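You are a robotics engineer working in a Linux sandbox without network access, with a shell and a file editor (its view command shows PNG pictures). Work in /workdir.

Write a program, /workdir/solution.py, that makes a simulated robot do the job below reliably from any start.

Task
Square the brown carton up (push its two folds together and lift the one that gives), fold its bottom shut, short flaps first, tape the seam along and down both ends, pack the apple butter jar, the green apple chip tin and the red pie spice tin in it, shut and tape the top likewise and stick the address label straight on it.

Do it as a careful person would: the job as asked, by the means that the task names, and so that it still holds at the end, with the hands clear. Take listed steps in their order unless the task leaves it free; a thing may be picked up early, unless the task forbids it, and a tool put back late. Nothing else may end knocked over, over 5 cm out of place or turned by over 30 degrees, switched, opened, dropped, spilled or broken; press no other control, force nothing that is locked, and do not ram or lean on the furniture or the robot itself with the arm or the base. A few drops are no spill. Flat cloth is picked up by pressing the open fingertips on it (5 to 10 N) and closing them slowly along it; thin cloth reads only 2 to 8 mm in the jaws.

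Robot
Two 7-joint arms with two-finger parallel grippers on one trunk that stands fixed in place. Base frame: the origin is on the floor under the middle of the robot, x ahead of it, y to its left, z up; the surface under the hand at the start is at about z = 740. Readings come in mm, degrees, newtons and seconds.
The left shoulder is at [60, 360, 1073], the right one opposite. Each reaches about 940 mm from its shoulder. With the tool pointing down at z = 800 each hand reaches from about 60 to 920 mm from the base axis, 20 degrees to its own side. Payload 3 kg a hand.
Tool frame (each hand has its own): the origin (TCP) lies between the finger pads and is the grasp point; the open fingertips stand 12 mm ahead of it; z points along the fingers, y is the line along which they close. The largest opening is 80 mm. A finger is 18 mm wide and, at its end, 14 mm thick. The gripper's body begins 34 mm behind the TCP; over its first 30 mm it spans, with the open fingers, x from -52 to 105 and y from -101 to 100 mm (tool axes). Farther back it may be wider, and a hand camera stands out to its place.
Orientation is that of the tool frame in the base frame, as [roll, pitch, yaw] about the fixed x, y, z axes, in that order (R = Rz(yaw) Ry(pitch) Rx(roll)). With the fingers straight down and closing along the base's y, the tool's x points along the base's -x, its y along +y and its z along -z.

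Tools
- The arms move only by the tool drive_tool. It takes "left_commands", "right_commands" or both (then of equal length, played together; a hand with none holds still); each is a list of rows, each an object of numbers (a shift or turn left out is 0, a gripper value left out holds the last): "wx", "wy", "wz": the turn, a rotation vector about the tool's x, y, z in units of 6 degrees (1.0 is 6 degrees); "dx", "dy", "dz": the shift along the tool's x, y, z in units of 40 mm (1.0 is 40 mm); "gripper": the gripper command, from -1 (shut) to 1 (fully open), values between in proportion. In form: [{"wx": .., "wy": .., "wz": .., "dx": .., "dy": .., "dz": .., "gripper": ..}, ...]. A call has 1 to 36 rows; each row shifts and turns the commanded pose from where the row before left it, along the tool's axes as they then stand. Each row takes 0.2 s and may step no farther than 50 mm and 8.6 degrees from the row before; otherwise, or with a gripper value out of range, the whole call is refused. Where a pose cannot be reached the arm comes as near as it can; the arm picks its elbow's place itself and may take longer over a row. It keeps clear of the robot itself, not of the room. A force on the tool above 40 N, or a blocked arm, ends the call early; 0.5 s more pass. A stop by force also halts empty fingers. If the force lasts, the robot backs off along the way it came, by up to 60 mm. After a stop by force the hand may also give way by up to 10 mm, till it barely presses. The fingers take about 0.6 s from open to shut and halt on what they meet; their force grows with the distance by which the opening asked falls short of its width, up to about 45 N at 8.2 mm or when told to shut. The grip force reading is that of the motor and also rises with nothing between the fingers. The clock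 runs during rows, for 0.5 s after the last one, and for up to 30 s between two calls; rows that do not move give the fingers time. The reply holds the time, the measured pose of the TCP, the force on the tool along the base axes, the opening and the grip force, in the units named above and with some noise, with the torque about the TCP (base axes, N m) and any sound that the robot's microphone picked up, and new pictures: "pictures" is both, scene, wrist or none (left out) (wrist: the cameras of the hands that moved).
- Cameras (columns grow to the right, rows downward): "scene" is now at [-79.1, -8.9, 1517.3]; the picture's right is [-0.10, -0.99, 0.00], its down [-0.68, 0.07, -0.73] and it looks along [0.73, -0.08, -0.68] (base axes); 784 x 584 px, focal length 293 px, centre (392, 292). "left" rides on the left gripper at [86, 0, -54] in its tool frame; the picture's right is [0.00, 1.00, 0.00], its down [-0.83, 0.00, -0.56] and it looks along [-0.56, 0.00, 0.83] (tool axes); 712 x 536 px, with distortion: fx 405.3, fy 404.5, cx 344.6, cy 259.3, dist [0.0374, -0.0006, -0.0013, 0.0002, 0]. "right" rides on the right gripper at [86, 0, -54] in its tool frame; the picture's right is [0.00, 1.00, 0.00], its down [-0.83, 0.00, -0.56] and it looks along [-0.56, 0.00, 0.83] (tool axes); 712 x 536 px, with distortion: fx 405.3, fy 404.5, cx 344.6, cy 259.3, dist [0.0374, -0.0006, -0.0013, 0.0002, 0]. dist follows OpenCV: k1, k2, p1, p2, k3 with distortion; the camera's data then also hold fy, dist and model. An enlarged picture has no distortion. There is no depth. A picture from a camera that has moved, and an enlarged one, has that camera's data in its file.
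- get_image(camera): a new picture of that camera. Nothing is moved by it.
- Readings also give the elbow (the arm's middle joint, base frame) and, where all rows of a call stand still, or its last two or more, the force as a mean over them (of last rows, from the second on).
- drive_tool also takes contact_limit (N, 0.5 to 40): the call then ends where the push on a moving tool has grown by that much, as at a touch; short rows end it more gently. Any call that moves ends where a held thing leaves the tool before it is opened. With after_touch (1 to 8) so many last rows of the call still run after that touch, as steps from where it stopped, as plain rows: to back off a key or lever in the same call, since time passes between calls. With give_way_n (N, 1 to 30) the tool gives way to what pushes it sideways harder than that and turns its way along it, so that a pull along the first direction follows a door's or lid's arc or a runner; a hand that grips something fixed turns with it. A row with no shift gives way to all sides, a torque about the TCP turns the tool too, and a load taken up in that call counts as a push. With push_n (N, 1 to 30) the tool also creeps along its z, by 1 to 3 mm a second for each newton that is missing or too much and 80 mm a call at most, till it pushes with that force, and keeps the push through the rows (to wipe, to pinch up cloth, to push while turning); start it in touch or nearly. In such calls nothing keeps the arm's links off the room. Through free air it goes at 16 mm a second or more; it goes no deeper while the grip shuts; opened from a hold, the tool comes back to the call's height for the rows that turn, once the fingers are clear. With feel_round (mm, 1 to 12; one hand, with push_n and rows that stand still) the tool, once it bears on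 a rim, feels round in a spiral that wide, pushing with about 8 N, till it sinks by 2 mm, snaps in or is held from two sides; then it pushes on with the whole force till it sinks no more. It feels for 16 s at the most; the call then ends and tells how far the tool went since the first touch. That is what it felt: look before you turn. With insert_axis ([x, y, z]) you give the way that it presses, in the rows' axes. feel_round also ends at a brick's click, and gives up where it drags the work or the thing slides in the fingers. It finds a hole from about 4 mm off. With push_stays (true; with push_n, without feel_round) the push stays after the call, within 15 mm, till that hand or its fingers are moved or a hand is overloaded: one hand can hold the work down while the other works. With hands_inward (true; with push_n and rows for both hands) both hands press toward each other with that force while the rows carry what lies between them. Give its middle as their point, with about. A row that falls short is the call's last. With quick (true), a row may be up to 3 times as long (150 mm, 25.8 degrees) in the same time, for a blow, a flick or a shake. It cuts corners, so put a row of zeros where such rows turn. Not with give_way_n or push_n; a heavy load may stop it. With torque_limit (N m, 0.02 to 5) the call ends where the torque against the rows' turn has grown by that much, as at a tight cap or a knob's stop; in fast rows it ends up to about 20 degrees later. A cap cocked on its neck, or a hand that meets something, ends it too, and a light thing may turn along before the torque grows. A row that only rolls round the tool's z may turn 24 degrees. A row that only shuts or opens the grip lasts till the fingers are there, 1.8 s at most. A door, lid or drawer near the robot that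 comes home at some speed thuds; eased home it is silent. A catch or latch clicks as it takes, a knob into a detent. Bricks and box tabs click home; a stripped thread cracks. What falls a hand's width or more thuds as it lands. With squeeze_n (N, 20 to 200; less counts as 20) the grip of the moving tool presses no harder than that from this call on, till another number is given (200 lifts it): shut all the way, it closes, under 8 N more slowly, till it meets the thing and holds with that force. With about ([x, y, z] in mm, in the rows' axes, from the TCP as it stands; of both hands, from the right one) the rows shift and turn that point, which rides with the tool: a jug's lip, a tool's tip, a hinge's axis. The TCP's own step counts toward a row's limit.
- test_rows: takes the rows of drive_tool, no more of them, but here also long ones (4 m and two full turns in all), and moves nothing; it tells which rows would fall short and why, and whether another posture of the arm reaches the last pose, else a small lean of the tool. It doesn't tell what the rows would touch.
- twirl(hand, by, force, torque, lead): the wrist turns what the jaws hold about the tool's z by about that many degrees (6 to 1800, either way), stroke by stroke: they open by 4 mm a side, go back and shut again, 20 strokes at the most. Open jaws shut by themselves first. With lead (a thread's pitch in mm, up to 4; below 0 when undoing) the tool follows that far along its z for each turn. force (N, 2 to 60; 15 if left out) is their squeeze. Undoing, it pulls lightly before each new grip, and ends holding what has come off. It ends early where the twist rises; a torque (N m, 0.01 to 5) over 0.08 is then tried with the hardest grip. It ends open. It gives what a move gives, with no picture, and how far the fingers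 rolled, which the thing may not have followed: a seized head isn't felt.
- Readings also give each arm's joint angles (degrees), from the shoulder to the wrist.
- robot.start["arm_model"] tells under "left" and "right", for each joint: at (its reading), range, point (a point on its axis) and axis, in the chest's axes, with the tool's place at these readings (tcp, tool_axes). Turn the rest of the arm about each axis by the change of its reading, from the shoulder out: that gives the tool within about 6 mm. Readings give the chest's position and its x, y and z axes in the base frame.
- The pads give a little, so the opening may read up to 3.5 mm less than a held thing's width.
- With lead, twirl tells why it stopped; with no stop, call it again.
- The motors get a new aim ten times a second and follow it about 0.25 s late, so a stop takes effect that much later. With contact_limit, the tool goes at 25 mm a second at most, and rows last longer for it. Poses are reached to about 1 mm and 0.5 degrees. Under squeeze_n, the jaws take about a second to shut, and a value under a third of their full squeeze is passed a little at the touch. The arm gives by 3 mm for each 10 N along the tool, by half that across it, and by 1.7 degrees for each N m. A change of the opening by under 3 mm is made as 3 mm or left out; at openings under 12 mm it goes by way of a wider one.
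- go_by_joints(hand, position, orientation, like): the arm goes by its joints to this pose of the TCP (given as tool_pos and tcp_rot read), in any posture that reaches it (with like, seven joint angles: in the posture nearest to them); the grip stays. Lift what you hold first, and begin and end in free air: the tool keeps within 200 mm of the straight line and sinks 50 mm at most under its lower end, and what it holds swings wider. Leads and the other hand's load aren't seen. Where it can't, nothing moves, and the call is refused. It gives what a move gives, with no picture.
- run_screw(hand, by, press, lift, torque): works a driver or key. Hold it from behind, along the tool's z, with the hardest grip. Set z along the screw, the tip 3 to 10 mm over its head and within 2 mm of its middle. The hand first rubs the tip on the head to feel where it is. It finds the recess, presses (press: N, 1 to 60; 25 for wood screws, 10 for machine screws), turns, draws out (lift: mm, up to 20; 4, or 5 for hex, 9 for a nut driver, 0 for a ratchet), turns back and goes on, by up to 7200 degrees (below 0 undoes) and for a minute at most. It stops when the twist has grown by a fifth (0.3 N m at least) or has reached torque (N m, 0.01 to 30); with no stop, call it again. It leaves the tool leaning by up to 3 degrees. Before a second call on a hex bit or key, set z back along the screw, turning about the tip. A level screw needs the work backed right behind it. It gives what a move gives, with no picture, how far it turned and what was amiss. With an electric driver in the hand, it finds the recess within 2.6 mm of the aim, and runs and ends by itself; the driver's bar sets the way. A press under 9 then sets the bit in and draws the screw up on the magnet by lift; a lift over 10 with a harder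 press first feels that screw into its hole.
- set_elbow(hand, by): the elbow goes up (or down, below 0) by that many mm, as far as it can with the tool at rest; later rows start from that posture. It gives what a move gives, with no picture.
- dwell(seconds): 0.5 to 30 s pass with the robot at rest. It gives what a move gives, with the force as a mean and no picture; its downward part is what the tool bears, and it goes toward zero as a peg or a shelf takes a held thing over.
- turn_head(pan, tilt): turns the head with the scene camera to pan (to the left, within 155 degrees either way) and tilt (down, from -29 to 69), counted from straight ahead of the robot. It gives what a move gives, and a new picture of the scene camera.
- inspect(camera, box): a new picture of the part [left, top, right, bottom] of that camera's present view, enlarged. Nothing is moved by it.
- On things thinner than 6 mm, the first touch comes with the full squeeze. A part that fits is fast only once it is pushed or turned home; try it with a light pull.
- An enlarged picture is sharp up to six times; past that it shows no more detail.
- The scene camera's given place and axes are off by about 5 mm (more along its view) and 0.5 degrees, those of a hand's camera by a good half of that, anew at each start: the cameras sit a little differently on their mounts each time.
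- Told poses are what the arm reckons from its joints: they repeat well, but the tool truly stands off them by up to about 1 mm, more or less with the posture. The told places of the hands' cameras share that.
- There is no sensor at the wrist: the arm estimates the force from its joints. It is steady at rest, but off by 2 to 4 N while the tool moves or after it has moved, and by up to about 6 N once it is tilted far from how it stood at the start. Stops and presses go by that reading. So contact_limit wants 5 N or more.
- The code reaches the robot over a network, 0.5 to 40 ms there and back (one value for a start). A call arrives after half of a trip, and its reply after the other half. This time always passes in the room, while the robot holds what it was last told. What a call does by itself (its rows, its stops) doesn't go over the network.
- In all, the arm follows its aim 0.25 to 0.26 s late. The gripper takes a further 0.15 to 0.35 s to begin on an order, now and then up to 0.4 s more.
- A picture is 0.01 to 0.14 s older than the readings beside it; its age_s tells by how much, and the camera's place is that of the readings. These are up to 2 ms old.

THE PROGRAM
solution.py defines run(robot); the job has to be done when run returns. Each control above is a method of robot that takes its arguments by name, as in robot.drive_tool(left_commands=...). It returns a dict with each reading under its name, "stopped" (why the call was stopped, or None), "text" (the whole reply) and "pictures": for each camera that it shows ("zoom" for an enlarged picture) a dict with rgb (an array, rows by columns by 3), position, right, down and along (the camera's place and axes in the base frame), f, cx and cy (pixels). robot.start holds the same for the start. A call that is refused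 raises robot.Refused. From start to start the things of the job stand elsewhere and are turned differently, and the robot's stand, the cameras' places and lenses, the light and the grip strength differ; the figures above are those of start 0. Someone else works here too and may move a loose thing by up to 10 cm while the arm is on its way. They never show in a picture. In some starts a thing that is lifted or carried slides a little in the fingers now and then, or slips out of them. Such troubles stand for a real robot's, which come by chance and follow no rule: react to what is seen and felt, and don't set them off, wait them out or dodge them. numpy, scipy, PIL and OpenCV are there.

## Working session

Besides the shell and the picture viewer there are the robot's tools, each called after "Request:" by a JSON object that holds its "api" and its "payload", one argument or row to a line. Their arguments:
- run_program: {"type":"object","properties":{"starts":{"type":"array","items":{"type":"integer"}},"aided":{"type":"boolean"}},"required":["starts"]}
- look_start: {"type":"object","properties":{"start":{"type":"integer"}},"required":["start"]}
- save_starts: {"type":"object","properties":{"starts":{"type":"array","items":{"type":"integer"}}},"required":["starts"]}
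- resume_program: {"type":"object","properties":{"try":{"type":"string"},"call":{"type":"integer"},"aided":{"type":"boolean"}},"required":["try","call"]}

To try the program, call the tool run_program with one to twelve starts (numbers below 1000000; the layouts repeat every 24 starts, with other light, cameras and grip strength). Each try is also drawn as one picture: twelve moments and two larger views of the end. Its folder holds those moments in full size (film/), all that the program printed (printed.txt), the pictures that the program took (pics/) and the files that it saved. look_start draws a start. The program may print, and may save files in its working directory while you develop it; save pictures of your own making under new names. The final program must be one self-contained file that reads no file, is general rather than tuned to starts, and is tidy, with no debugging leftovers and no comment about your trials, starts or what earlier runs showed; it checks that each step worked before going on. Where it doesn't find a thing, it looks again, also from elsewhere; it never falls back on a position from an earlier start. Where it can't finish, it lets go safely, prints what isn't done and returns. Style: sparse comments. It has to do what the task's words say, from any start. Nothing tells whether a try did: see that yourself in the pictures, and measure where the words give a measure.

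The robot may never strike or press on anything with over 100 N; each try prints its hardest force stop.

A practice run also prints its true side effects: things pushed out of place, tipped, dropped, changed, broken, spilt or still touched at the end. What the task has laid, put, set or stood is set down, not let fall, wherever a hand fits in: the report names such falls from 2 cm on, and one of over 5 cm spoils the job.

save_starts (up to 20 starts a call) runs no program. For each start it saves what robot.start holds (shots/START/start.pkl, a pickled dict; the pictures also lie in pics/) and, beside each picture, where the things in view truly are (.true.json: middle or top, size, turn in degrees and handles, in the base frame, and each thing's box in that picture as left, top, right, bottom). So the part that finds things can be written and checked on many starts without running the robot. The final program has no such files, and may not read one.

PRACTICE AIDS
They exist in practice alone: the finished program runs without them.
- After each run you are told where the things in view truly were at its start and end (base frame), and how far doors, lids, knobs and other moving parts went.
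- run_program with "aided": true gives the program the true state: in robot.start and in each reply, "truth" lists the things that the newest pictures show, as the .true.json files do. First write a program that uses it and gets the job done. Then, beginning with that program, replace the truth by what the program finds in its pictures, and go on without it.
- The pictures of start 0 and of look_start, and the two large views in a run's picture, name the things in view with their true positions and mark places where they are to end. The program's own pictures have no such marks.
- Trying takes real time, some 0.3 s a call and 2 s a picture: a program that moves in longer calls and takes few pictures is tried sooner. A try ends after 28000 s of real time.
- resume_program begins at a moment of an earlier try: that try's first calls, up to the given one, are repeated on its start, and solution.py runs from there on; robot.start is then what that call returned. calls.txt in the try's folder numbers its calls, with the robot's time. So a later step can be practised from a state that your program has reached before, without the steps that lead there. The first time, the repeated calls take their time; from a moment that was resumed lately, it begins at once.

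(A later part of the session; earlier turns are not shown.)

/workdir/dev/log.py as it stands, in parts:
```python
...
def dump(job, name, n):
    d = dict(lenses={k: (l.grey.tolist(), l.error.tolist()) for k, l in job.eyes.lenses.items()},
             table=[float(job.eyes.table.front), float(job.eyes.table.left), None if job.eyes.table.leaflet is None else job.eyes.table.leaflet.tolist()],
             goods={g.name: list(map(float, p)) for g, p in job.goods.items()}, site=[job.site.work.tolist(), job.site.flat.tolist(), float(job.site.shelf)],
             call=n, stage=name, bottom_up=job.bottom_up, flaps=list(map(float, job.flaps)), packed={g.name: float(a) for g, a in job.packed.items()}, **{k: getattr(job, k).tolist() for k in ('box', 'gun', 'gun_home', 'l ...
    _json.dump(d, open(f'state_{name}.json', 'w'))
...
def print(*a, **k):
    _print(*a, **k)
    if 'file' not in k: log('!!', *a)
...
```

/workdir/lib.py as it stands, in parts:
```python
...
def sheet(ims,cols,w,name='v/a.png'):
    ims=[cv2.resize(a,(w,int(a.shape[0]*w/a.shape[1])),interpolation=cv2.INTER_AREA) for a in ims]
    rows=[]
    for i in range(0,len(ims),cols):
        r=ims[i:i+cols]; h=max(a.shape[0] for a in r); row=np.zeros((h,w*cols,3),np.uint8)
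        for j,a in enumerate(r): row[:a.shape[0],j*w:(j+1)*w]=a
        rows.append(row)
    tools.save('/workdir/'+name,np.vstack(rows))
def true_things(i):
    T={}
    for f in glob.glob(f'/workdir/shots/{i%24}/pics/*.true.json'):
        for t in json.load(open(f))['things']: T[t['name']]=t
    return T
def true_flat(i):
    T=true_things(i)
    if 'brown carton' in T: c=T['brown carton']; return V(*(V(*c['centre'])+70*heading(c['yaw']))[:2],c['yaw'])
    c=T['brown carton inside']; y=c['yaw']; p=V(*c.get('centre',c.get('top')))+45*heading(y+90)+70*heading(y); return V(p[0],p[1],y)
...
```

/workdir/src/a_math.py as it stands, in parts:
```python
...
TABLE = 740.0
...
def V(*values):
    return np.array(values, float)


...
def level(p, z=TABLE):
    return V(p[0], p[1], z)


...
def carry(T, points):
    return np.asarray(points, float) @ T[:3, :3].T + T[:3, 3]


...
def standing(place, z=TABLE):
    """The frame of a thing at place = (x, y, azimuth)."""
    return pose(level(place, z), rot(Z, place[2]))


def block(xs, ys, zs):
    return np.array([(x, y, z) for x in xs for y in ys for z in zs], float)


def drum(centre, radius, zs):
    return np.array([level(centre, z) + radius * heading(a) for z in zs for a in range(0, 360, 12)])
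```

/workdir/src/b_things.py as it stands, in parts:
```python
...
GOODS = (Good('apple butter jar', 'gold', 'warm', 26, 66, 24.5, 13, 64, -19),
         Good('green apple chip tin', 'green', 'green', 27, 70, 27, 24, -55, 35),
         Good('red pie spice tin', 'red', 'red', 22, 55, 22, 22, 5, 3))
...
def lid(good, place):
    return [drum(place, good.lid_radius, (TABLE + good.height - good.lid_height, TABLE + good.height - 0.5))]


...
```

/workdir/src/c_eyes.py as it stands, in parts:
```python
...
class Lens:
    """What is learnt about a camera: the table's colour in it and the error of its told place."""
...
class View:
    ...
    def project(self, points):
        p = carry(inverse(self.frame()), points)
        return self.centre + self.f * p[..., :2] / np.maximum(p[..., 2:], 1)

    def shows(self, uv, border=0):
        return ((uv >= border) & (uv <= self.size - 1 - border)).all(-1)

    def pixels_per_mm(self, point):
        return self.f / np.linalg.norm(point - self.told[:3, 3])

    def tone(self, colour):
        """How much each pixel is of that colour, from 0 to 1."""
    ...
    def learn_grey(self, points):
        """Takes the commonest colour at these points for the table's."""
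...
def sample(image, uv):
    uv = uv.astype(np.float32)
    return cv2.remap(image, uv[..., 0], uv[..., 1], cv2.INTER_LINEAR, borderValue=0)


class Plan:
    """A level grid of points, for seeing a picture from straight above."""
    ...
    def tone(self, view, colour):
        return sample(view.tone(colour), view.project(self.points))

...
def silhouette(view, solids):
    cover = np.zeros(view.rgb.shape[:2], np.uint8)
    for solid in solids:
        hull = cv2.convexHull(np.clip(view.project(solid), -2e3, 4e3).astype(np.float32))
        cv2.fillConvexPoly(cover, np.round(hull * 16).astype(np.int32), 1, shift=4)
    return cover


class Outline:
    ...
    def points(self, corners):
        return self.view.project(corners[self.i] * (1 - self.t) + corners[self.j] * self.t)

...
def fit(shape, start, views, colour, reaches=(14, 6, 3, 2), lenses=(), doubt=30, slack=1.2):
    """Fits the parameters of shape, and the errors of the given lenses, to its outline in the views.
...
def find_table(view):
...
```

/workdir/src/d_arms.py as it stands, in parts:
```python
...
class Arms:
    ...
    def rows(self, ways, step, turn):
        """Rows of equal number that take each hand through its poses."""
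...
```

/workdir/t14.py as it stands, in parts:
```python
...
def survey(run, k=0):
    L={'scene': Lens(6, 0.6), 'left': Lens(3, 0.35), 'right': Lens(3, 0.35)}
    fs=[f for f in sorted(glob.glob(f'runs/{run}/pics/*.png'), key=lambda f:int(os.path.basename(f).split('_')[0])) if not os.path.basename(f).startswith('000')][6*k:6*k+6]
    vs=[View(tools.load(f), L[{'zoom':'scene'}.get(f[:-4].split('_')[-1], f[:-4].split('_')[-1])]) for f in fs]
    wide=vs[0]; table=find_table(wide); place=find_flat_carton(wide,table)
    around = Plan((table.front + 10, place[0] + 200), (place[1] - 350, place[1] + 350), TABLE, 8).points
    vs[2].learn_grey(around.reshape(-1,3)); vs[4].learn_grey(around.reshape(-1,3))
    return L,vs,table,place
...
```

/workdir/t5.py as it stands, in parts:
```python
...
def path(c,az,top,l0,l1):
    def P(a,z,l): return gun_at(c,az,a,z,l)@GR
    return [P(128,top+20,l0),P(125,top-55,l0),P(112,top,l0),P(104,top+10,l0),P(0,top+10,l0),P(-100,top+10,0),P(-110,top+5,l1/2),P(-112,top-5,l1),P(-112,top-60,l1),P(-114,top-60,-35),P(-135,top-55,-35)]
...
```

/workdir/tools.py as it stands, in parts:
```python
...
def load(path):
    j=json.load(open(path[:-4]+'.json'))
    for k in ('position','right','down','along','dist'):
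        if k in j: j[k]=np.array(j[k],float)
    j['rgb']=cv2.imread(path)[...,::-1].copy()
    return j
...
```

View /workdir/v/a.png

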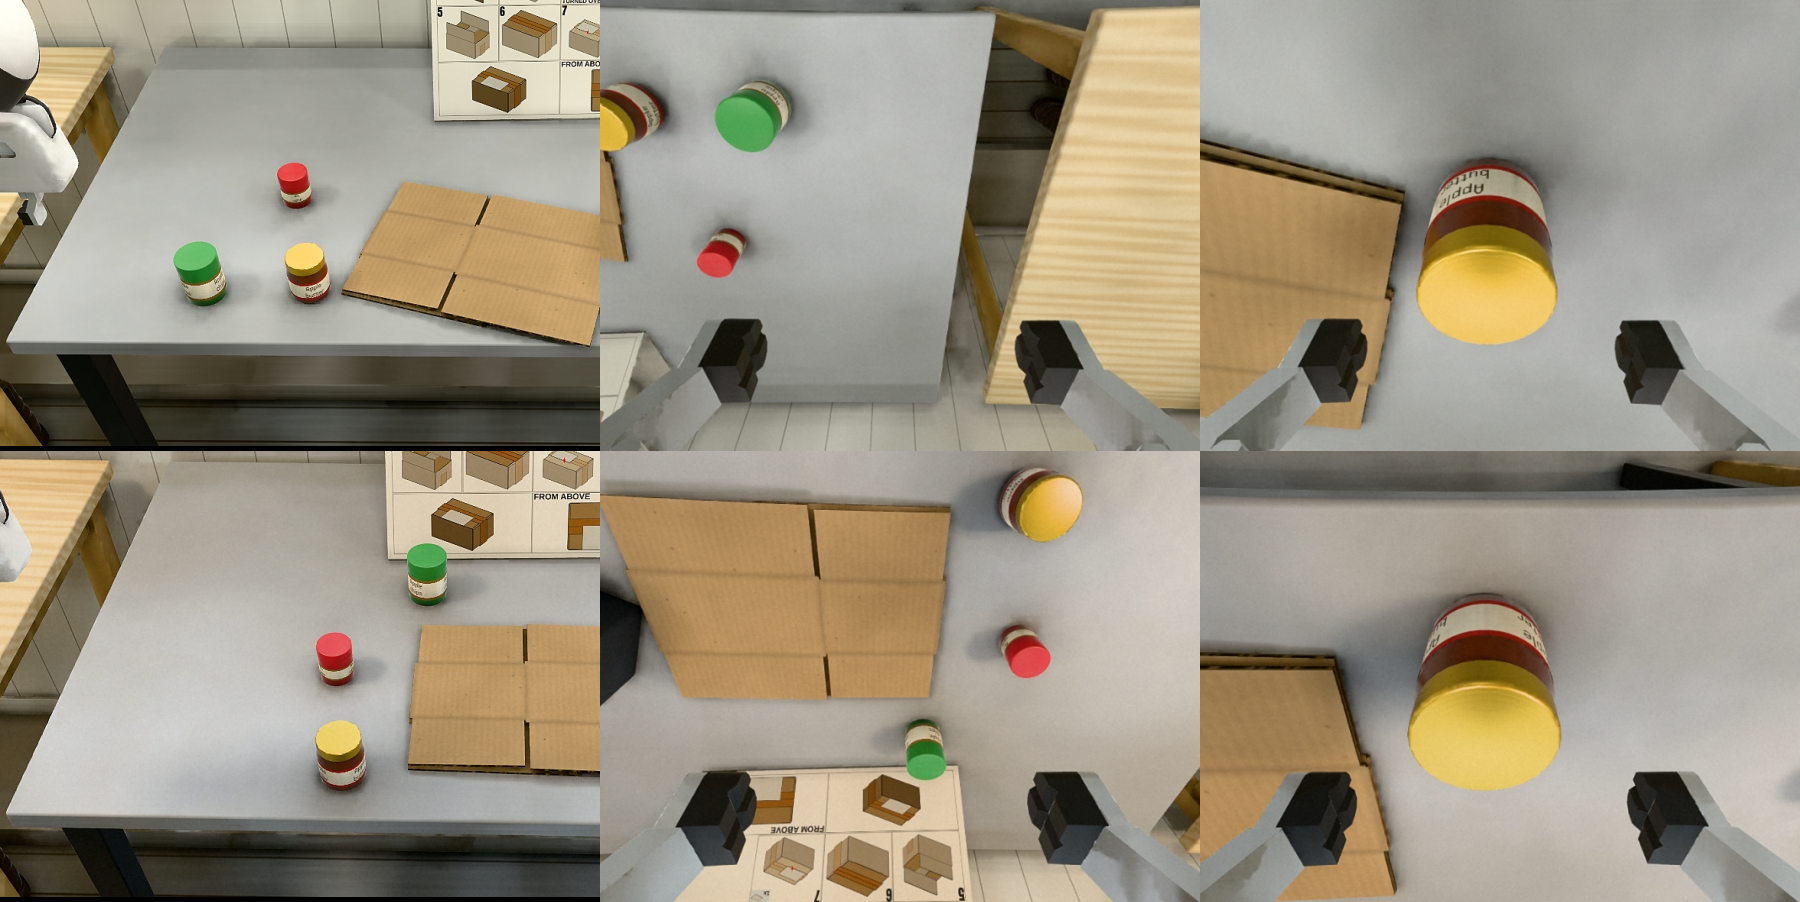

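```bash
cd /workdir && cat > t12.py <<'E'
from t14 import *
ims=[]
for run,names,P in (('087_start165',['019_zoom','022_left','082_left'],(641,225)),('087_start156',['019_zoom','027_left','102_left'],(512,133))):
    L,vs,table,place=survey(run)
    fit(flat_carton, place, vs[1:], 'card', (28, 14, 6, 3, 3, 3), list(L.values()), slack=3)
    for n in names:
        cam={'zoom':'scene'}.get(n.split('_')[1],n.split('_')[1])
        v=View(tools.load(f'runs/{run}/pics/{n}.png'),L[cam])
        m=silhouette(v,lid(GOODS[0],V(*P)))>0
        c=np.median(v.rgb[m],0); r,g,b=c/L[cam].grey; t=r+g+b+.4
        print(run,n,'grey',L[cam].grey,'lid',c,'yel %.3f g/r %.2f'%((min(r,g)-b)/t,g/r),'tone %.2f'%v.tone('gold')[m].mean())
        ims.append((np.dstack([v.tone('gold')]*3)*255).astype(np.uint8))
sheet(ims,3,600)
E
python3 t12.py
```

```text
087_start165 019_zoom grey [190.7 191.7 184.8] lid [254.2 215.4 114. ] yel 0.146 g/r 0.84 tone 0.31
087_start165 022_left grey [177.6 179.2 174.6] lid [184.9 154.2  56.9] yel 0.204 g/r 0.83 tone 0.70
087_start165 082_left grey [177.6 179.2 174.6] lid [240.2 198.9  98.7] yel 0.159 g/r 0.82 tone 0.51
087_start156 019_zoom grey [195.5 193.2 188.6] lid [235.7 208.4 106.1] yel 0.159 g/r 0.89 tone 0.40
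087_start156 027_left grey [178.7 172.2 161.8] lid [223.8 175.1  61.8] yel 0.208 g/r 0.81 tone 0.55
087_start156 102_left grey [178.7 172.2 161.8] lid [226.7 194.3  91.3] yel 0.168 g/r 0.89 tone 0.52
```

View /workdir/v/a.png

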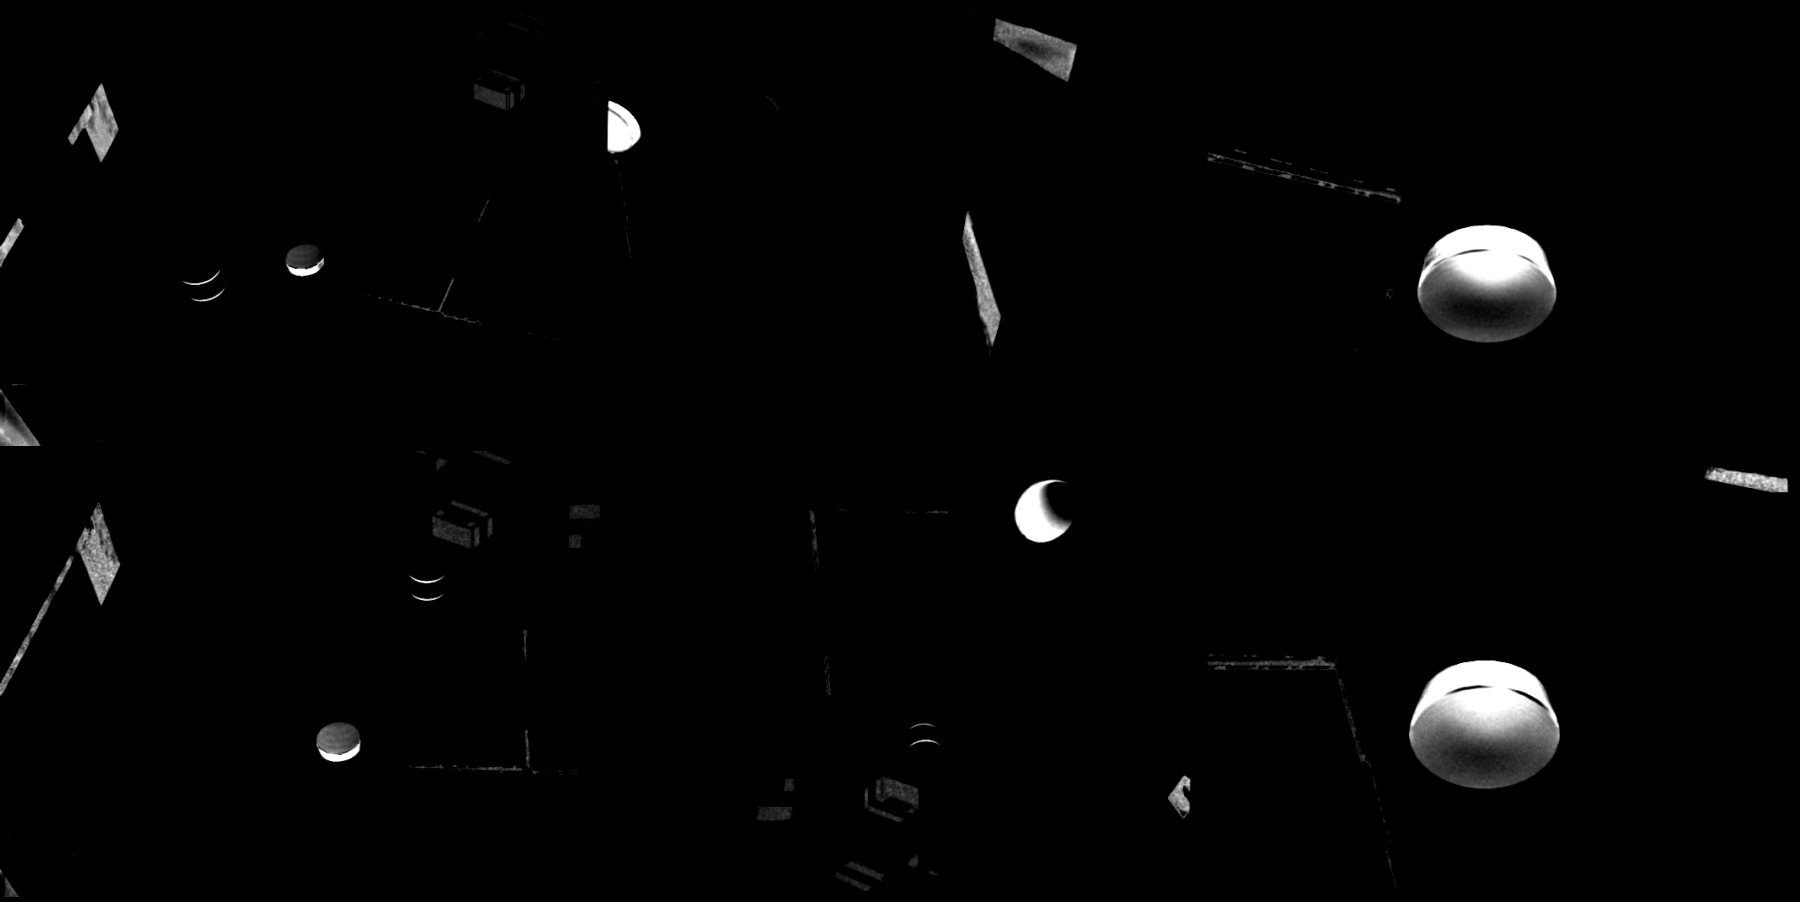

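Request:
{"api": "save_starts", "payload": {
  "starts": [1000,1001,1002,1003,1004,1005,1006,1007,1008,1009,1010,1011,1012,1013,1014,1015,1016,1017,1018,1019]
}}

```text
shots/1000: start.pkl, pics/000_scene.true.json, pics/000_right.true.json, pics/000_left.true.json
shots/1001: start.pkl, pics/000_scene.true.json, pics/000_right.true.json, pics/000_left.true.json
shots/1002: start.pkl, pics/000_scene.true.json, pics/000_right.true.json, pics/000_left.true.json
shots/1003: start.pkl, pics/000_scene.true.json, pics/000_right.true.json, pics/000_left.true.json
shots/1004: start.pkl, pics/000_scene.true.json, pics/000_right.true.json, pics/000_left.true.json
shots/1005: start.pkl, pics/000_scene.true.json, pics/000_right.true.json, pics/000_left.true.json
shots/1006: start.pkl, pics/000_scene.true.json, pics/000_right.true.json, pics/000_left.true.json
shots/1007: start.pkl, pics/000_scene.true.json, pics/000_right.true.json, pics/000_left.true.json
shots/1008: start.pkl, pics/000_scene.true.json, pics/000_right.true.json, pics/000_left.true.json
shots/1009: start.pkl, pics/000_scene.true.json, pics/000_right.true.json, pics/000_left.true.json
shots/1010: start.pkl, pics/000_scene.true.json, pics/000_right.true.json, pics/000_left.true.json
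shots/1011: start.pkl, pics/000_scene.true.json, pics/000_right.true.json, pics/000_left.true.json
shots/1012: start.pkl, pics/000_scene.true.json, pics/000_right.true.json, pics/000_left.true.json
shots/1013: start.pkl, pics/000_scene.true.json, pics/000_right.true.json, pics/000_left.true.json
shots/1014: start.pkl, pics/000_scene.true.json, pics/000_right.true.json, pics/000_left.true.json
shots/1015: start.pkl, pics/000_scene.true.json, pics/000_right.true.json, pics/000_left.true.json
shots/1016: start.pkl, pics/000_scene.true.json, pics/000_right.true.json, pics/000_left.true.json
shots/1017: start.pkl, pics/000_scene.true.json, pics/000_right.true.json, pics/000_left.true.json
shots/1018: start.pkl, pics/000_scene.true.json, pics/000_right.true.json, pics/000_left.true.json
shots/1019: start.pkl, pics/000_scene.true.json, pics/000_right.true.json, pics/000_left.true.json
```

```bash
cd /workdir; ls shots | wc -l; ls shots/1000/pics; cat tools.py | head -40; python3 -c "
import json;d=json.load(open('shots/1000/pics/000_scene.true.json'));print([ (t['name'],t.get('centre')) for t in d['things']]); print(d['things'][1])"
```

```text
44
000_left.json
000_left.png
000_left.true.json
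000_right.json
000_right.png
000_right.true.json
000_scene.json
000_scene.png
000_scene.true.json
import json, numpy as np, cv2, glob, os
def load(path):
    j=json.load(open(path[:-4]+'.json'))
    for k in ('position','right','down','along','dist'):
        if k in j: j[k]=np.array(j[k],float)
    j['rgb']=cv2.imread(path)[...,::-1].copy()
    return j
def project(p,P):
    d=np.asarray(P,float)-p['position']; z=d@p['along']; x=d@p['right']/z; y=d@p['down']/z
    if 'dist' in p:
        k1,k2,p1,p2,k3=p['dist']; r2=x*x+y*y; s=1+k1*r2+k2*r2*r2+k3*r2**3
        x,y=x*s+2*p1*x*y+p2*(r2+2*x*x), y*s+p1*(r2+2*y*y)+2*p2*x*y
    return np.stack([p['cx']+p['f']*x,p['cy']+p.get('fy',p['f'])*y],-1)
def ray(p,uv):
    uv=np.asarray(uv,float)
    x=(uv[...,0]-p['cx'])/p['f']; y=(uv[...,1]-p['cy'])/p.get('fy',p['f'])
    if 'dist' in p:
        k1,k2,p1,p2,k3=p['dist']; x0,y0=x,y
        for _ in range(6):
            r2=x*x+y*y; s=1+k1*r2+k2*r2*r2+k3*r2**3
            x,y=(x0-2*p1*x*y-p2*(r2+2*x*x))/s,(y0-p1*(r2+2*y*y)-2*p2*x*y)/s
    return x[...,None]*p['right']+y[...,None]*p['down']+p['along']
def onz(p,uv,z):
    d=ray(p,uv); return p['position']+d*((z-p['position'][2])/d[...,2])[...,None]
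def tri(obs):
    A=np.zeros((3,3)); b=np.zeros(3)
    for p,uv in obs:
        d=ray(p,uv); d/=np.linalg.norm(d); M=np.eye(3)-np.outer(d,d); A+=M; b+=M@p['position']
    P=np.linalg.solve(A,b)
    return P,[np.linalg.norm(project(p,P)-uv) for p,uv in obs]
def ortho(p,O,u,v,ur,vr,s,grid=10):
    U,Vv=np.meshgrid(np.arange(ur[0],ur[1],1/s),np.arange(vr[1],vr[0],-1/s))
    P=np.asarray(O,float)+U[...,None]*np.asarray(u)+Vv[...,None]*np.asarray(v)
    m=project(p,P).astype(np.float32)
    im=cv2.remap(p['rgb'],m[...,0],m[...,1],cv2.INTER_CUBIC).copy()
    if grid:
        o=im.copy()
        for a in range(int(np.ceil(ur[0]/grid))*grid,ur[1],grid):
            x=int((a-ur[0])*s); cv2.line(o,(x,0),(x,im.shape[0]),(0,255,255),1)
            if a%(2*grid)==0: cv2.putText(im,str(a),(x+1,10),0,.35,(255,255,0)); cv2.putText(o,str(a),(x+1,10),0,.35,(255,255,0))
[('brown carton', [711.0, 101.0, 742.0]), ('apple butter jar', [846.0, 228.0, 773.0]), ('brown carton inside', None), ('green apple chip tin', [938.0, 204.0, 775.0]), ('red pie spice tin', [683.0, 299.0, 767.0]), ('address label', [699.0, -251.0, 815.0]), ('label feeder', [725.0, -251.0, 777.0]), ('brown carton right bottom flap', [648.0, -77.0, 744.0]), ('brown carton back bottom flap', [641.0, -47.0, 751.0]), ('brown carton right wall', [730.0, -68.0, 744.0]), ('brown carton back wall', [726.0, -38.0, 751.0]), ('brown carton back top flap', [812.0, -29.0, 751.0]), ('brown carton front bottom flap', [626.0, 92.0, 742.0]), ('brown carton left bottom flap', [626.0, 122.0, 748.0]), ('red tape gun', [756.0, -458.0, 769.0]), ('brown carton left wall', [708.0, 131.0, 748.0])]
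{'name': 'apple butter jar', 'centre': [846.0, 228.0, 773.0], 'size': [52.0, 52.0, 66.0], 'yaw': -155.0, 'tilt': 0, 'foot_top_z': [740.0, 806.0], 'box': [310, 265, 329, 291]}
```

Request:
{"api": "save_starts", "payload": {
  "starts": [1020,1021,1022,1023,1024,1025,1026,1027,1028,1029,1030,1031,1032,1033,1034,1035,1036,1037,1038,1039]
}}

```text
shots/1020: start.pkl, pics/000_scene.true.json, pics/000_right.true.json, pics/000_left.true.json
shots/1021: start.pkl, pics/000_scene.true.json, pics/000_right.true.json, pics/000_left.true.json
shots/1022: start.pkl, pics/000_scene.true.json, pics/000_right.true.json, pics/000_left.true.json
shots/1023: start.pkl, pics/000_scene.true.json, pics/000_right.true.json, pics/000_left.true.json
shots/1024: start.pkl, pics/000_scene.true.json, pics/000_right.true.json, pics/000_left.true.json
shots/1025: start.pkl, pics/000_scene.true.json, pics/000_right.true.json, pics/000_left.true.json
shots/1026: start.pkl, pics/000_scene.true.json, pics/000_right.true.json, pics/000_left.true.json
shots/1027: start.pkl, pics/000_scene.true.json, pics/000_right.true.json, pics/000_left.true.json
shots/1028: start.pkl, pics/000_scene.true.json, pics/000_right.true.json, pics/000_left.true.json
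shots/1029: start.pkl, pics/000_scene.true.json, pics/000_right.true.json, pics/000_left.true.json
shots/1030: start.pkl, pics/000_scene.true.json, pics/000_right.true.json, pics/000_left.true.json
shots/1031: start.pkl, pics/000_scene.true.json, pics/000_right.true.json, pics/000_left.true.json
shots/1032: start.pkl, pics/000_scene.true.json, pics/000_right.true.json, pics/000_left.true.json
shots/1033: start.pkl, pics/000_scene.true.json, pics/000_right.true.json, pics/000_left.true.json
shots/1034: start.pkl, pics/000_scene.true.json, pics/000_right.true.json, pics/000_left.true.json
shots/1035: start.pkl, pics/000_scene.true.json, pics/000_right.true.json, pics/000_left.true.json
shots/1036: start.pkl, pics/000_scene.true.json, pics/000_right.true.json, pics/000_left.true.json
shots/1037: start.pkl, pics/000_scene.true.json, pics/000_right.true.json, pics/000_left.true.json
shots/1038: start.pkl, pics/000_scene.true.json, pics/000_right.true.json, pics/000_left.true.json
shots/1039: start.pkl, pics/000_scene.true.json, pics/000_right.true.json, pics/000_left.true.json
```

Request:
{"api": "save_starts", "payload": {
  "starts": [1040,1041,1042,1043,1044,1045,1046,1047,1048,1049,1050,1051,1052,1053,1054,1055,1056,1057,1058,1059]
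}}

```text
shots/1040: start.pkl, pics/000_scene.true.json, pics/000_right.true.json, pics/000_left.true.json
shots/1041: start.pkl, pics/000_scene.true.json, pics/000_right.true.json, pics/000_left.true.json
shots/1042: start.pkl, pics/000_scene.true.json, pics/000_right.true.json, pics/000_left.true.json
shots/1043: start.pkl, pics/000_scene.true.json, pics/000_right.true.json, pics/000_left.true.json
shots/1044: start.pkl, pics/000_scene.true.json, pics/000_right.true.json, pics/000_left.true.json
shots/1045: start.pkl, pics/000_scene.true.json, pics/000_right.true.json, pics/000_left.true.json
shots/1046: start.pkl, pics/000_scene.true.json, pics/000_right.true.json, pics/000_left.true.json
shots/1047: start.pkl, pics/000_scene.true.json, pics/000_right.true.json, pics/000_left.true.json
shots/1048: start.pkl, pics/000_scene.true.json, pics/000_right.true.json, pics/000_left.true.json
shots/1049: start.pkl, pics/000_scene.true.json, pics/000_right.true.json, pics/000_left.true.json
shots/1050: start.pkl, pics/000_scene.true.json, pics/000_right.true.json, pics/000_left.true.json
shots/1051: start.pkl, pics/000_scene.true.json, pics/000_right.true.json, pics/000_left.true.json
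shots/1052: start.pkl, pics/000_scene.true.json, pics/000_right.true.json, pics/000_left.true.json
shots/1053: start.pkl, pics/000_scene.true.json, pics/000_right.true.json, pics/000_left.true.json
shots/1054: start.pkl, pics/000_scene.true.json, pics/000_right.true.json, pics/000_left.true.json
shots/1055: start.pkl, pics/000_scene.true.json, pics/000_right.true.json, pics/000_left.true.json
shots/1056: start.pkl, pics/000_scene.true.json, pics/000_right.true.json, pics/000_left.true.json
shots/1057: start.pkl, pics/000_scene.true.json, pics/000_right.true.json, pics/000_left.true.json
shots/1058: start.pkl, pics/000_scene.true.json, pics/000_right.true.json, pics/000_left.true.json
shots/1059: start.pkl, pics/000_scene.true.json, pics/000_right.true.json, pics/000_left.true.json
```

Request:
{"api": "save_starts", "payload": {
  "starts": [1060,1061,1062,1063,1064,1065,1066,1067,1068,1069,1070,1071,1072,1073,1074,1075,1076,1077,1078,1079]
}}

```text
shots/1060: start.pkl, pics/000_scene.true.json, pics/000_right.true.json, pics/000_left.true.json
shots/1061: start.pkl, pics/000_scene.true.json, pics/000_right.true.json, pics/000_left.true.json
shots/1062: start.pkl, pics/000_scene.true.json, pics/000_right.true.json, pics/000_left.true.json
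shots/1063: start.pkl, pics/000_scene.true.json, pics/000_right.true.json, pics/000_left.true.json
shots/1064: start.pkl, pics/000_scene.true.json, pics/000_right.true.json, pics/000_left.true.json
shots/1065: start.pkl, pics/000_scene.true.json, pics/000_right.true.json, pics/000_left.true.json
shots/1066: start.pkl, pics/000_scene.true.json, pics/000_right.true.json, pics/000_left.true.json
shots/1067: start.pkl, pics/000_scene.true.json, pics/000_right.true.json, pics/000_left.true.json
shots/1068: start.pkl, pics/000_scene.true.json, pics/000_right.true.json, pics/000_left.true.json
shots/1069: start.pkl, pics/000_scene.true.json, pics/000_right.true.json, pics/000_left.true.json
shots/1070: start.pkl, pics/000_scene.true.json, pics/000_right.true.json, pics/000_left.true.json
shots/1071: start.pkl, pics/000_scene.true.json, pics/000_right.true.json, pics/000_left.true.json
shots/1072: start.pkl, pics/000_scene.true.json, pics/000_right.true.json, pics/000_left.true.json
shots/1073: start.pkl, pics/000_scene.true.json, pics/000_right.true.json, pics/000_left.true.json
shots/1074: start.pkl, pics/000_scene.true.json, pics/000_right.true.json, pics/000_left.true.json
shots/1075: start.pkl, pics/000_scene.true.json, pics/000_right.true.json, pics/000_left.true.json
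shots/1076: start.pkl, pics/000_scene.true.json, pics/000_right.true.json, pics/000_left.true.json
shots/1077: start.pkl, pics/000_scene.true.json, pics/000_right.true.json, pics/000_left.true.json
shots/1078: start.pkl, pics/000_scene.true.json, pics/000_right.true.json, pics/000_left.true.json
shots/1079: start.pkl, pics/000_scene.true.json, pics/000_right.true.json, pics/000_left.true.json
```

Request:
{"api": "save_starts", "payload": {
  "starts": [1080,1081,1082,1083,1084,1085,1086,1087,1088,1089,1090,1091,1092,1093,1094,1095,1096,1097,1098,1099]
}}

```text
shots/1080: start.pkl, pics/000_scene.true.json, pics/000_right.true.json, pics/000_left.true.json
shots/1081: start.pkl, pics/000_scene.true.json, pics/000_right.true.json, pics/000_left.true.json
shots/1082: start.pkl, pics/000_scene.true.json, pics/000_right.true.json, pics/000_left.true.json
shots/1083: start.pkl, pics/000_scene.true.json, pics/000_right.true.json, pics/000_left.true.json
shots/1084: start.pkl, pics/000_scene.true.json, pics/000_right.true.json, pics/000_left.true.json
shots/1085: start.pkl, pics/000_scene.true.json, pics/000_right.true.json, pics/000_left.true.json
shots/1086: start.pkl, pics/000_scene.true.json, pics/000_right.true.json, pics/000_left.true.json
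shots/1087: start.pkl, pics/000_scene.true.json, pics/000_right.true.json, pics/000_left.true.json
shots/1088: start.pkl, pics/000_scene.true.json, pics/000_right.true.json, pics/000_left.true.json
shots/1089: start.pkl, pics/000_scene.true.json, pics/000_right.true.json, pics/000_left.true.json
shots/1090: start.pkl, pics/000_scene.true.json, pics/000_right.true.json, pics/000_left.true.json
shots/1091: start.pkl, pics/000_scene.true.json, pics/000_right.true.json, pics/000_left.true.json
shots/1092: start.pkl, pics/000_scene.true.json, pics/000_right.true.json, pics/000_left.true.json
shots/1093: start.pkl, pics/000_scene.true.json, pics/000_right.true.json, pics/000_left.true.json
shots/1094: start.pkl, pics/000_scene.true.json, pics/000_right.true.json, pics/000_left.true.json
shots/1095: start.pkl, pics/000_scene.true.json, pics/000_right.true.json, pics/000_left.true.json
shots/1096: start.pkl, pics/000_scene.true.json, pics/000_right.true.json, pics/000_left.true.json
shots/1097: start.pkl, pics/000_scene.true.json, pics/000_right.true.json, pics/000_left.true.json
shots/1098: start.pkl, pics/000_scene.true.json, pics/000_right.true.json, pics/000_left.true.json
shots/1099: start.pkl, pics/000_scene.true.json, pics/000_right.true.json, pics/000_left.true.json
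```

Request:
{"api": "save_starts", "payload": {
  "starts": [1100,1101,1102,1103,1104,1105,1106,1107,1108,1109,1110,1111,1112,1113,1114,1115,1116,1117,1118,1119]
}}

```text
shots/1100: start.pkl, pics/000_scene.true.json, pics/000_right.true.json, pics/000_left.true.json
shots/1101: start.pkl, pics/000_scene.true.json, pics/000_right.true.json, pics/000_left.true.json
shots/1102: start.pkl, pics/000_scene.true.json, pics/000_right.true.json, pics/000_left.true.json
shots/1103: start.pkl, pics/000_scene.true.json, pics/000_right.true.json, pics/000_left.true.json
shots/1104: start.pkl, pics/000_scene.true.json, pics/000_right.true.json, pics/000_left.true.json
shots/1105: start.pkl, pics/000_scene.true.json, pics/000_right.true.json, pics/000_left.true.json
shots/1106: start.pkl, pics/000_scene.true.json, pics/000_right.true.json, pics/000_left.true.json
shots/1107: start.pkl, pics/000_scene.true.json, pics/000_right.true.json, pics/000_left.true.json
shots/1108: start.pkl, pics/000_scene.true.json, pics/000_right.true.json, pics/000_left.true.json
shots/1109: start.pkl, pics/000_scene.true.json, pics/000_right.true.json, pics/000_left.true.json
shots/1110: start.pkl, pics/000_scene.true.json, pics/000_right.true.json, pics/000_left.true.json
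shots/1111: start.pkl, pics/000_scene.true.json, pics/000_right.true.json, pics/000_left.true.json
shots/1112: start.pkl, pics/000_scene.true.json, pics/000_right.true.json, pics/000_left.true.json
shots/1113: start.pkl, pics/000_scene.true.json, pics/000_right.true.json, pics/000_left.true.json
shots/1114: start.pkl, pics/000_scene.true.json, pics/000_right.true.json, pics/000_left.true.json
shots/1115: start.pkl, pics/000_scene.true.json, pics/000_right.true.json, pics/000_left.true.json
shots/1116: start.pkl, pics/000_scene.true.json, pics/000_right.true.json, pics/000_left.true.json
shots/1117: start.pkl, pics/000_scene.true.json, pics/000_right.true.json, pics/000_left.true.json
shots/1118: start.pkl, pics/000_scene.true.json, pics/000_right.true.json, pics/000_left.true.json
shots/1119: start.pkl, pics/000_scene.true.json, pics/000_right.true.json, pics/000_left.true.json
```

Request:
{"api": "save_starts", "payload": {
  "starts": [1120,1121,1122,1123,1124,1125,1126,1127,1128,1129,1130,1131,1132,1133,1134,1135,1136,1137,1138,1139]
}}

```text
shots/1120: start.pkl, pics/000_scene.true.json, pics/000_right.true.json, pics/000_left.true.json
shots/1121: start.pkl, pics/000_scene.true.json, pics/000_right.true.json, pics/000_left.true.json
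shots/1122: start.pkl, pics/000_scene.true.json, pics/000_right.true.json, pics/000_left.true.json
shots/1123: start.pkl, pics/000_scene.true.json, pics/000_right.true.json, pics/000_left.true.json
shots/1124: start.pkl, pics/000_scene.true.json, pics/000_right.true.json, pics/000_left.true.json
shots/1125: start.pkl, pics/000_scene.true.json, pics/000_right.true.json, pics/000_left.true.json
shots/1126: start.pkl, pics/000_scene.true.json, pics/000_right.true.json, pics/000_left.true.json
shots/1127: start.pkl, pics/000_scene.true.json, pics/000_right.true.json, pics/000_left.true.json
shots/1128: start.pkl, pics/000_scene.true.json, pics/000_right.true.json, pics/000_left.true.json
shots/1129: start.pkl, pics/000_scene.true.json, pics/000_right.true.json, pics/000_left.true.json
shots/1130: start.pkl, pics/000_scene.true.json, pics/000_right.true.json, pics/000_left.true.json
shots/1131: start.pkl, pics/000_scene.true.json, pics/000_right.true.json, pics/000_left.true.json
shots/1132: start.pkl, pics/000_scene.true.json, pics/000_right.true.json, pics/000_left.true.json
shots/1133: start.pkl, pics/000_scene.true.json, pics/000_right.true.json, pics/000_left.true.json
shots/1134: start.pkl, pics/000_scene.true.json, pics/000_right.true.json, pics/000_left.true.json
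shots/1135: start.pkl, pics/000_scene.true.json, pics/000_right.true.json, pics/000_left.true.json
shots/1136: start.pkl, pics/000_scene.true.json, pics/000_right.true.json, pics/000_left.true.json
shots/1137: start.pkl, pics/000_scene.true.json, pics/000_right.true.json, pics/000_left.true.json
shots/1138: start.pkl, pics/000_scene.true.json, pics/000_right.true.json, pics/000_left.true.json
shots/1139: start.pkl, pics/000_scene.true.json, pics/000_right.true.json, pics/000_left.true.json
```

Request:
{"api": "save_starts", "payload": {
  "starts": [1140,1141,1142,1143,1144,1145,1146,1147,1148,1149,1150,1151,1152,1153,1154,1155,1156,1157,1158,1159]
}}

```text
shots/1140: start.pkl, pics/000_scene.true.json, pics/000_right.true.json, pics/000_left.true.json
shots/1141: start.pkl, pics/000_scene.true.json, pics/000_right.true.json, pics/000_left.true.json
shots/1142: start.pkl, pics/000_scene.true.json, pics/000_right.true.json, pics/000_left.true.json
shots/1143: start.pkl, pics/000_scene.true.json, pics/000_right.true.json, pics/000_left.true.json
shots/1144: start.pkl, pics/000_scene.true.json, pics/000_right.true.json, pics/000_left.true.json
shots/1145: start.pkl, pics/000_scene.true.json, pics/000_right.true.json, pics/000_left.true.json
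shots/1146: start.pkl, pics/000_scene.true.json, pics/000_right.true.json, pics/000_left.true.json
shots/1147: start.pkl, pics/000_scene.true.json, pics/000_right.true.json, pics/000_left.true.json
shots/1148: start.pkl, pics/000_scene.true.json, pics/000_right.true.json, pics/000_left.true.json
shots/1149: start.pkl, pics/000_scene.true.json, pics/000_right.true.json, pics/000_left.true.json
shots/1150: start.pkl, pics/000_scene.true.json, pics/000_right.true.json, pics/000_left.true.json
shots/1151: start.pkl, pics/000_scene.true.json, pics/000_right.true.json, pics/000_left.true.json
shots/1152: start.pkl, pics/000_scene.true.json, pics/000_right.true.json, pics/000_left.true.json
shots/1153: start.pkl, pics/000_scene.true.json, pics/000_right.true.json, pics/000_left.true.json
shots/1154: start.pkl, pics/000_scene.true.json, pics/000_right.true.json, pics/000_left.true.json
shots/1155: start.pkl, pics/000_scene.true.json, pics/000_right.true.json, pics/000_left.true.json
shots/1156: start.pkl, pics/000_scene.true.json, pics/000_right.true.json, pics/000_left.true.json
shots/1157: start.pkl, pics/000_scene.true.json, pics/000_right.true.json, pics/000_left.true.json
shots/1158: start.pkl, pics/000_scene.true.json, pics/000_right.true.json, pics/000_left.true.json
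shots/1159: start.pkl, pics/000_scene.true.json, pics/000_right.true.json, pics/000_left.true.json
```

```bash
cd /workdir && cat > t16.py <<'E'
from lib import *
from multiprocessing import Pool
def truth(i):
    T={}
    for f in glob.glob(f'shots/{i}/pics/*.true.json'):
        for t in json.load(open(f))['things']: T[t['name']]=t
    return {**true_things(i),**T}
def views(i):
    out={}
    place=true_flat(i)
    for cam in ('scene','left','right'):
        v=View(tools.load(f'shots/{i}/pics/000_{cam}.png'),Lens(6,.6))
        if cam=='scene': table=find_table(v)
        else:
            try: v.learn_grey(Plan((table.front+10,place[0]+200),(place[1]-450,place[1]+450),TABLE,8).points.reshape(-1,3))
            except Exception: continue
        out[cam]=v
    return out,table
def one(i):
    T=truth(i); vs,table=views(i); rows=[]
    for cam,v in vs.items():
        if cam=='right': continue
        for k,g in enumerate(GOODS):
            if g.name not in T: continue
            c=V(*T[g.name]['centre']); top=level(c,TABLE+g.height)
            uv=v.project(top)
            if not v.shows(uv,25): continue
            # most saturated patch near the told place
            pts=np.vstack([drum(c,r,(TABLE+g.height,)) for r in (4,9)])
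            col=np.median(sample(v.rgb,v.project(pts)[None])[0],0)
            rows.append((i,cam,k,*(col/v.lens.grey),*col))
        pts=carry(standing(true_flat(i),TABLE+10),block(range(-140,141,10),range(-100,101,10),(0,))); uv=v.project(pts); uv=uv[v.shows(uv,5)]
        if len(uv)>100:
            col=np.median(sample(v.rgb,uv[None])[0],0); rows.append((i,cam,3,*(col/v.lens.grey),*col))
    return rows
if __name__=='__main__':
    ids=sorted(int(s) for s in os.listdir('shots'))
    with Pool(8) as p: rows=sum(p.map(one,ids),[])
    pickle.dump(rows,open('v/cols.pkl','wb'))
    np.set_printoptions(precision=2)
    for cam in ('scene','left'):
        for k,n in enumerate(('gold','green','red','card')):
            a=np.array([r[3:6] for r in rows if r[1]==cam and r[2]==k]); r,g,b=a.T; t=a.sum(1)+.4
            q=lambda x: np.percentile(x,(0,2,10,50,90,98,100))
            print(cam,n,len(a))
            if n in('gold','card'): print('  yel',q((np.minimum(r,g)-b)/t),'\n  g-b',q(g-b),'\n  g/r',q(g/r),'\n  g',q(g))
            if n=='green': print('  ',q((g-np.maximum(r,b))/t))
            if n=='red': print('  ',q((r-1.6*np.maximum(g,b))/t))
E
nproc; time python3 t16.py
```

```text
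2
scene gold 184
  yel [0.01 0.1  0.17 0.22 0.26 0.28 0.3 ] 
  g-b [0.04 0.25 0.54 0.65 0.75 0.81 0.85] 
  g/r [0.71 0.79 0.8  0.83 0.86 0.89 0.97] 
  g [0.15 0.69 0.76 1.01 1.23 1.3  1.43]
scene green 184
   [-0.01  0.    0.15  0.22  0.27  0.29  0.35]
scene red 184
   [-0.18 -0.13  0.18  0.34  0.42  0.46  0.5 ]
scene card 184
  yel [0.09 0.09 0.09 0.1  0.11 0.11 0.12] 
  g-b [0.25 0.25 0.26 0.28 0.3  0.31 0.32] 
  g/r [0.76 0.78 0.79 0.79 0.8  0.8  0.81] 
  g [0.65 0.73 0.77 0.81 0.85 0.88 0.92]
left gold 172
  yel [-0.02  0.14  0.19  0.23  0.26  0.28  0.29] 
  g-b [-0.01  0.51  0.57  0.65  0.74  0.78  0.86] 
  g/r [0.79 0.8  0.8  0.83 0.86 0.88 1.05] 
  g [0.65 0.68 0.78 0.99 1.21 1.29 1.36]
left green 179
   [-0.03  0.    0.17  0.22  0.27  0.29  0.29]
left red 175
   [-0.12  0.03  0.22  0.34  0.44  0.48  0.5 ]
left card 178
  yel [0.09 0.09 0.09 0.1  0.11 0.11 0.11] 
  g-b [0.22 0.24 0.26 0.27 0.29 0.31 0.32] 
  g/r [0.78 0.78 0.79 0.79 0.8  0.8  0.81] 
  g [0.72 0.74 0.76 0.81 0.84 0.86 0.87]
real	0m13.468s
user	0m23.329s
sys	0m2.822s
```

```bash
cd /workdir && cat > t12.py <<'E'
from t16 import *
rows=pickle.load(open('v/cols.pkl','rb'))
def score(r):
    R,G,B=r[3:6]; t=R+G+B+.4
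    return [(min(R,G)-B)/t,(G-max(R,B))/t,(R-1.6*max(G,B))/t][r[2]]
ims=[]
for k in range(3):
    for cam in ('scene','left'):
        w=sorted((r for r in rows if r[1]==cam and r[2]==k),key=score)[:16]
        for r in w:
            v=View(tools.load(f'shots/{r[0]}/pics/000_{cam}.png'),Lens(6,.6)); c=V(*truth(r[0])[GOODS[k].name]['centre'])
            uv=v.project(level(c,TABLE+50)); s=int(55*v.pixels_per_mm(c))
            im=cv2.resize(cv2.getRectSubPix(np.clip(v.rgb,0,255).astype(np.uint8),(2*s,2*s),tuple(map(float,uv))),(110,110),interpolation=cv2.INTER_CUBIC)
            cv2.putText(im,f'{r[0]} {score(r):.2f}',(2,11),0,.4,(0,0,255)); ims.append(im)
sheet(ims,16,110)
E
python3 t12.py
```

```text
(no output)
```

View /workdir/v/a.png

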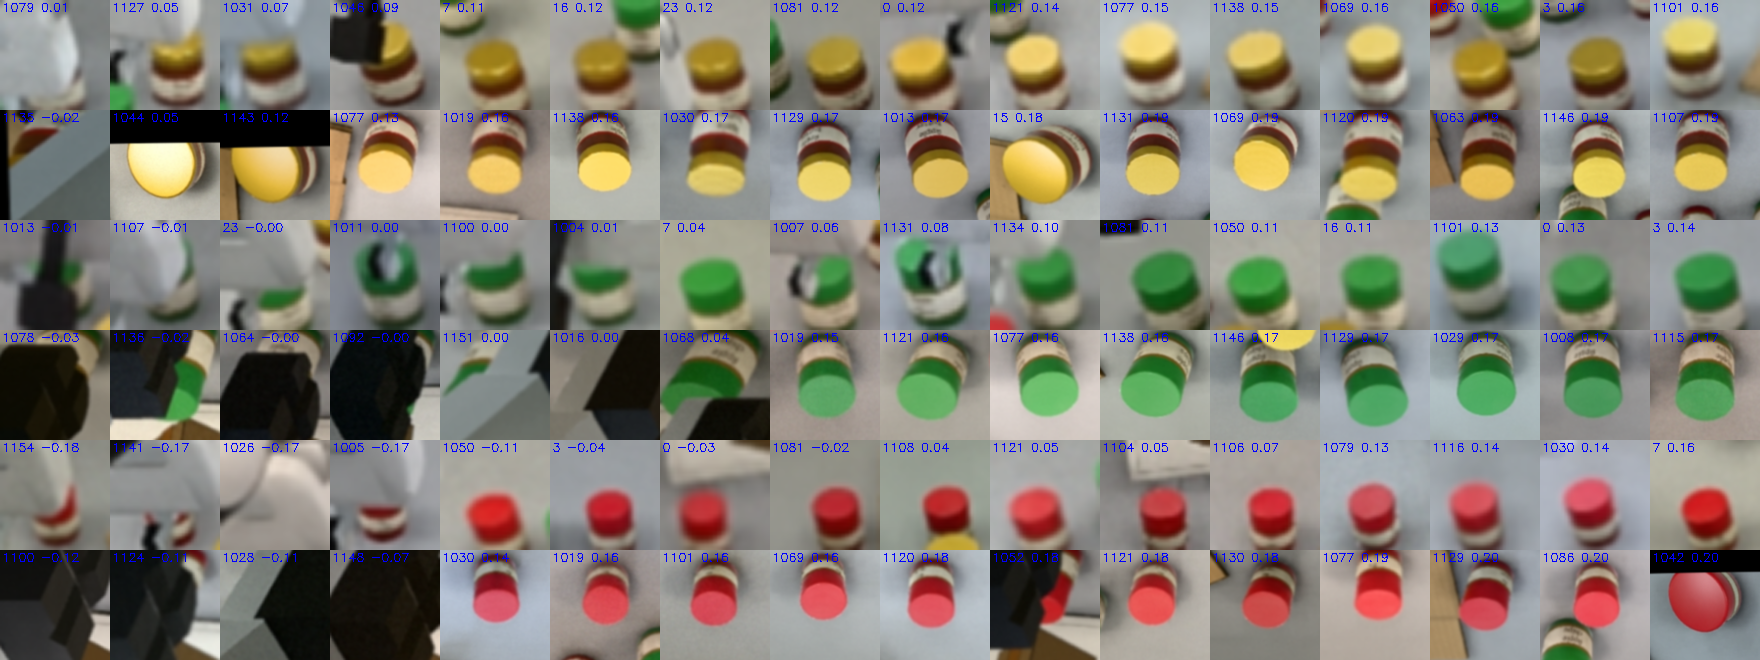

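```bash
cd /workdir && cat > t17.py <<'E'
from t14 import *
from multiprocessing import Pool
HAND_CAM=np.column_stack([V(0,1,0),V(-.83,0,-.56),V(-.56,0,.83)])
def tcp(j):
    C=np.column_stack([j['right'],j['down'],j['along']]); R=C@HAND_CAM.T
    return V(*j['position'])-R@V(86,0,-54)
def lenses(run):
    f=f'runs/{run}/state_look.json'
    if os.path.exists(f):
        L={}
        for k,(g,e) in json.load(open(f))['lenses'].items():
            L[k]=Lens(6,.6); L[k].grey,L[k].error=V(*g),V(*e)
        return L
    L,vs,table,place=survey(run); fit(flat_carton, place, vs[1:], 'card', (28, 14, 6, 3, 3, 3), list(L.values()), slack=3)
    return L
def one(run):
    out=[]
    try: L=lenses(run)
    except Exception as e: return out
    for f in sorted(glob.glob(f'runs/{run}/pics/*_left.json')):
        j=json.load(open(f))
        if 'position' not in j or '000_' in f: continue
        p=tcp(j)
        if 815<p[2]<842:
            out.append((run,f[:-5]+'.png',p,L['left'].grey,L['left'].error))
    return out
if __name__=='__main__':
    best={}
    for d in sorted(os.listdir('runs')):
        if '_start' in d and len(os.listdir(f'runs/{d}/pics'))>120 and int(d[:3])>=60: best[d.split('start')[1]]=d
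    print(len(best))
    with Pool(2) as p: rows=sum(p.map(one,list(best.values())),[])
    pickle.dump((rows,best),open('v/appr.pkl','wb')); print(len(rows))
E
time python3 t17.py
```

```text
86
577
real	0m10.920s
user	0m13.043s
sys	0m0.789s
```

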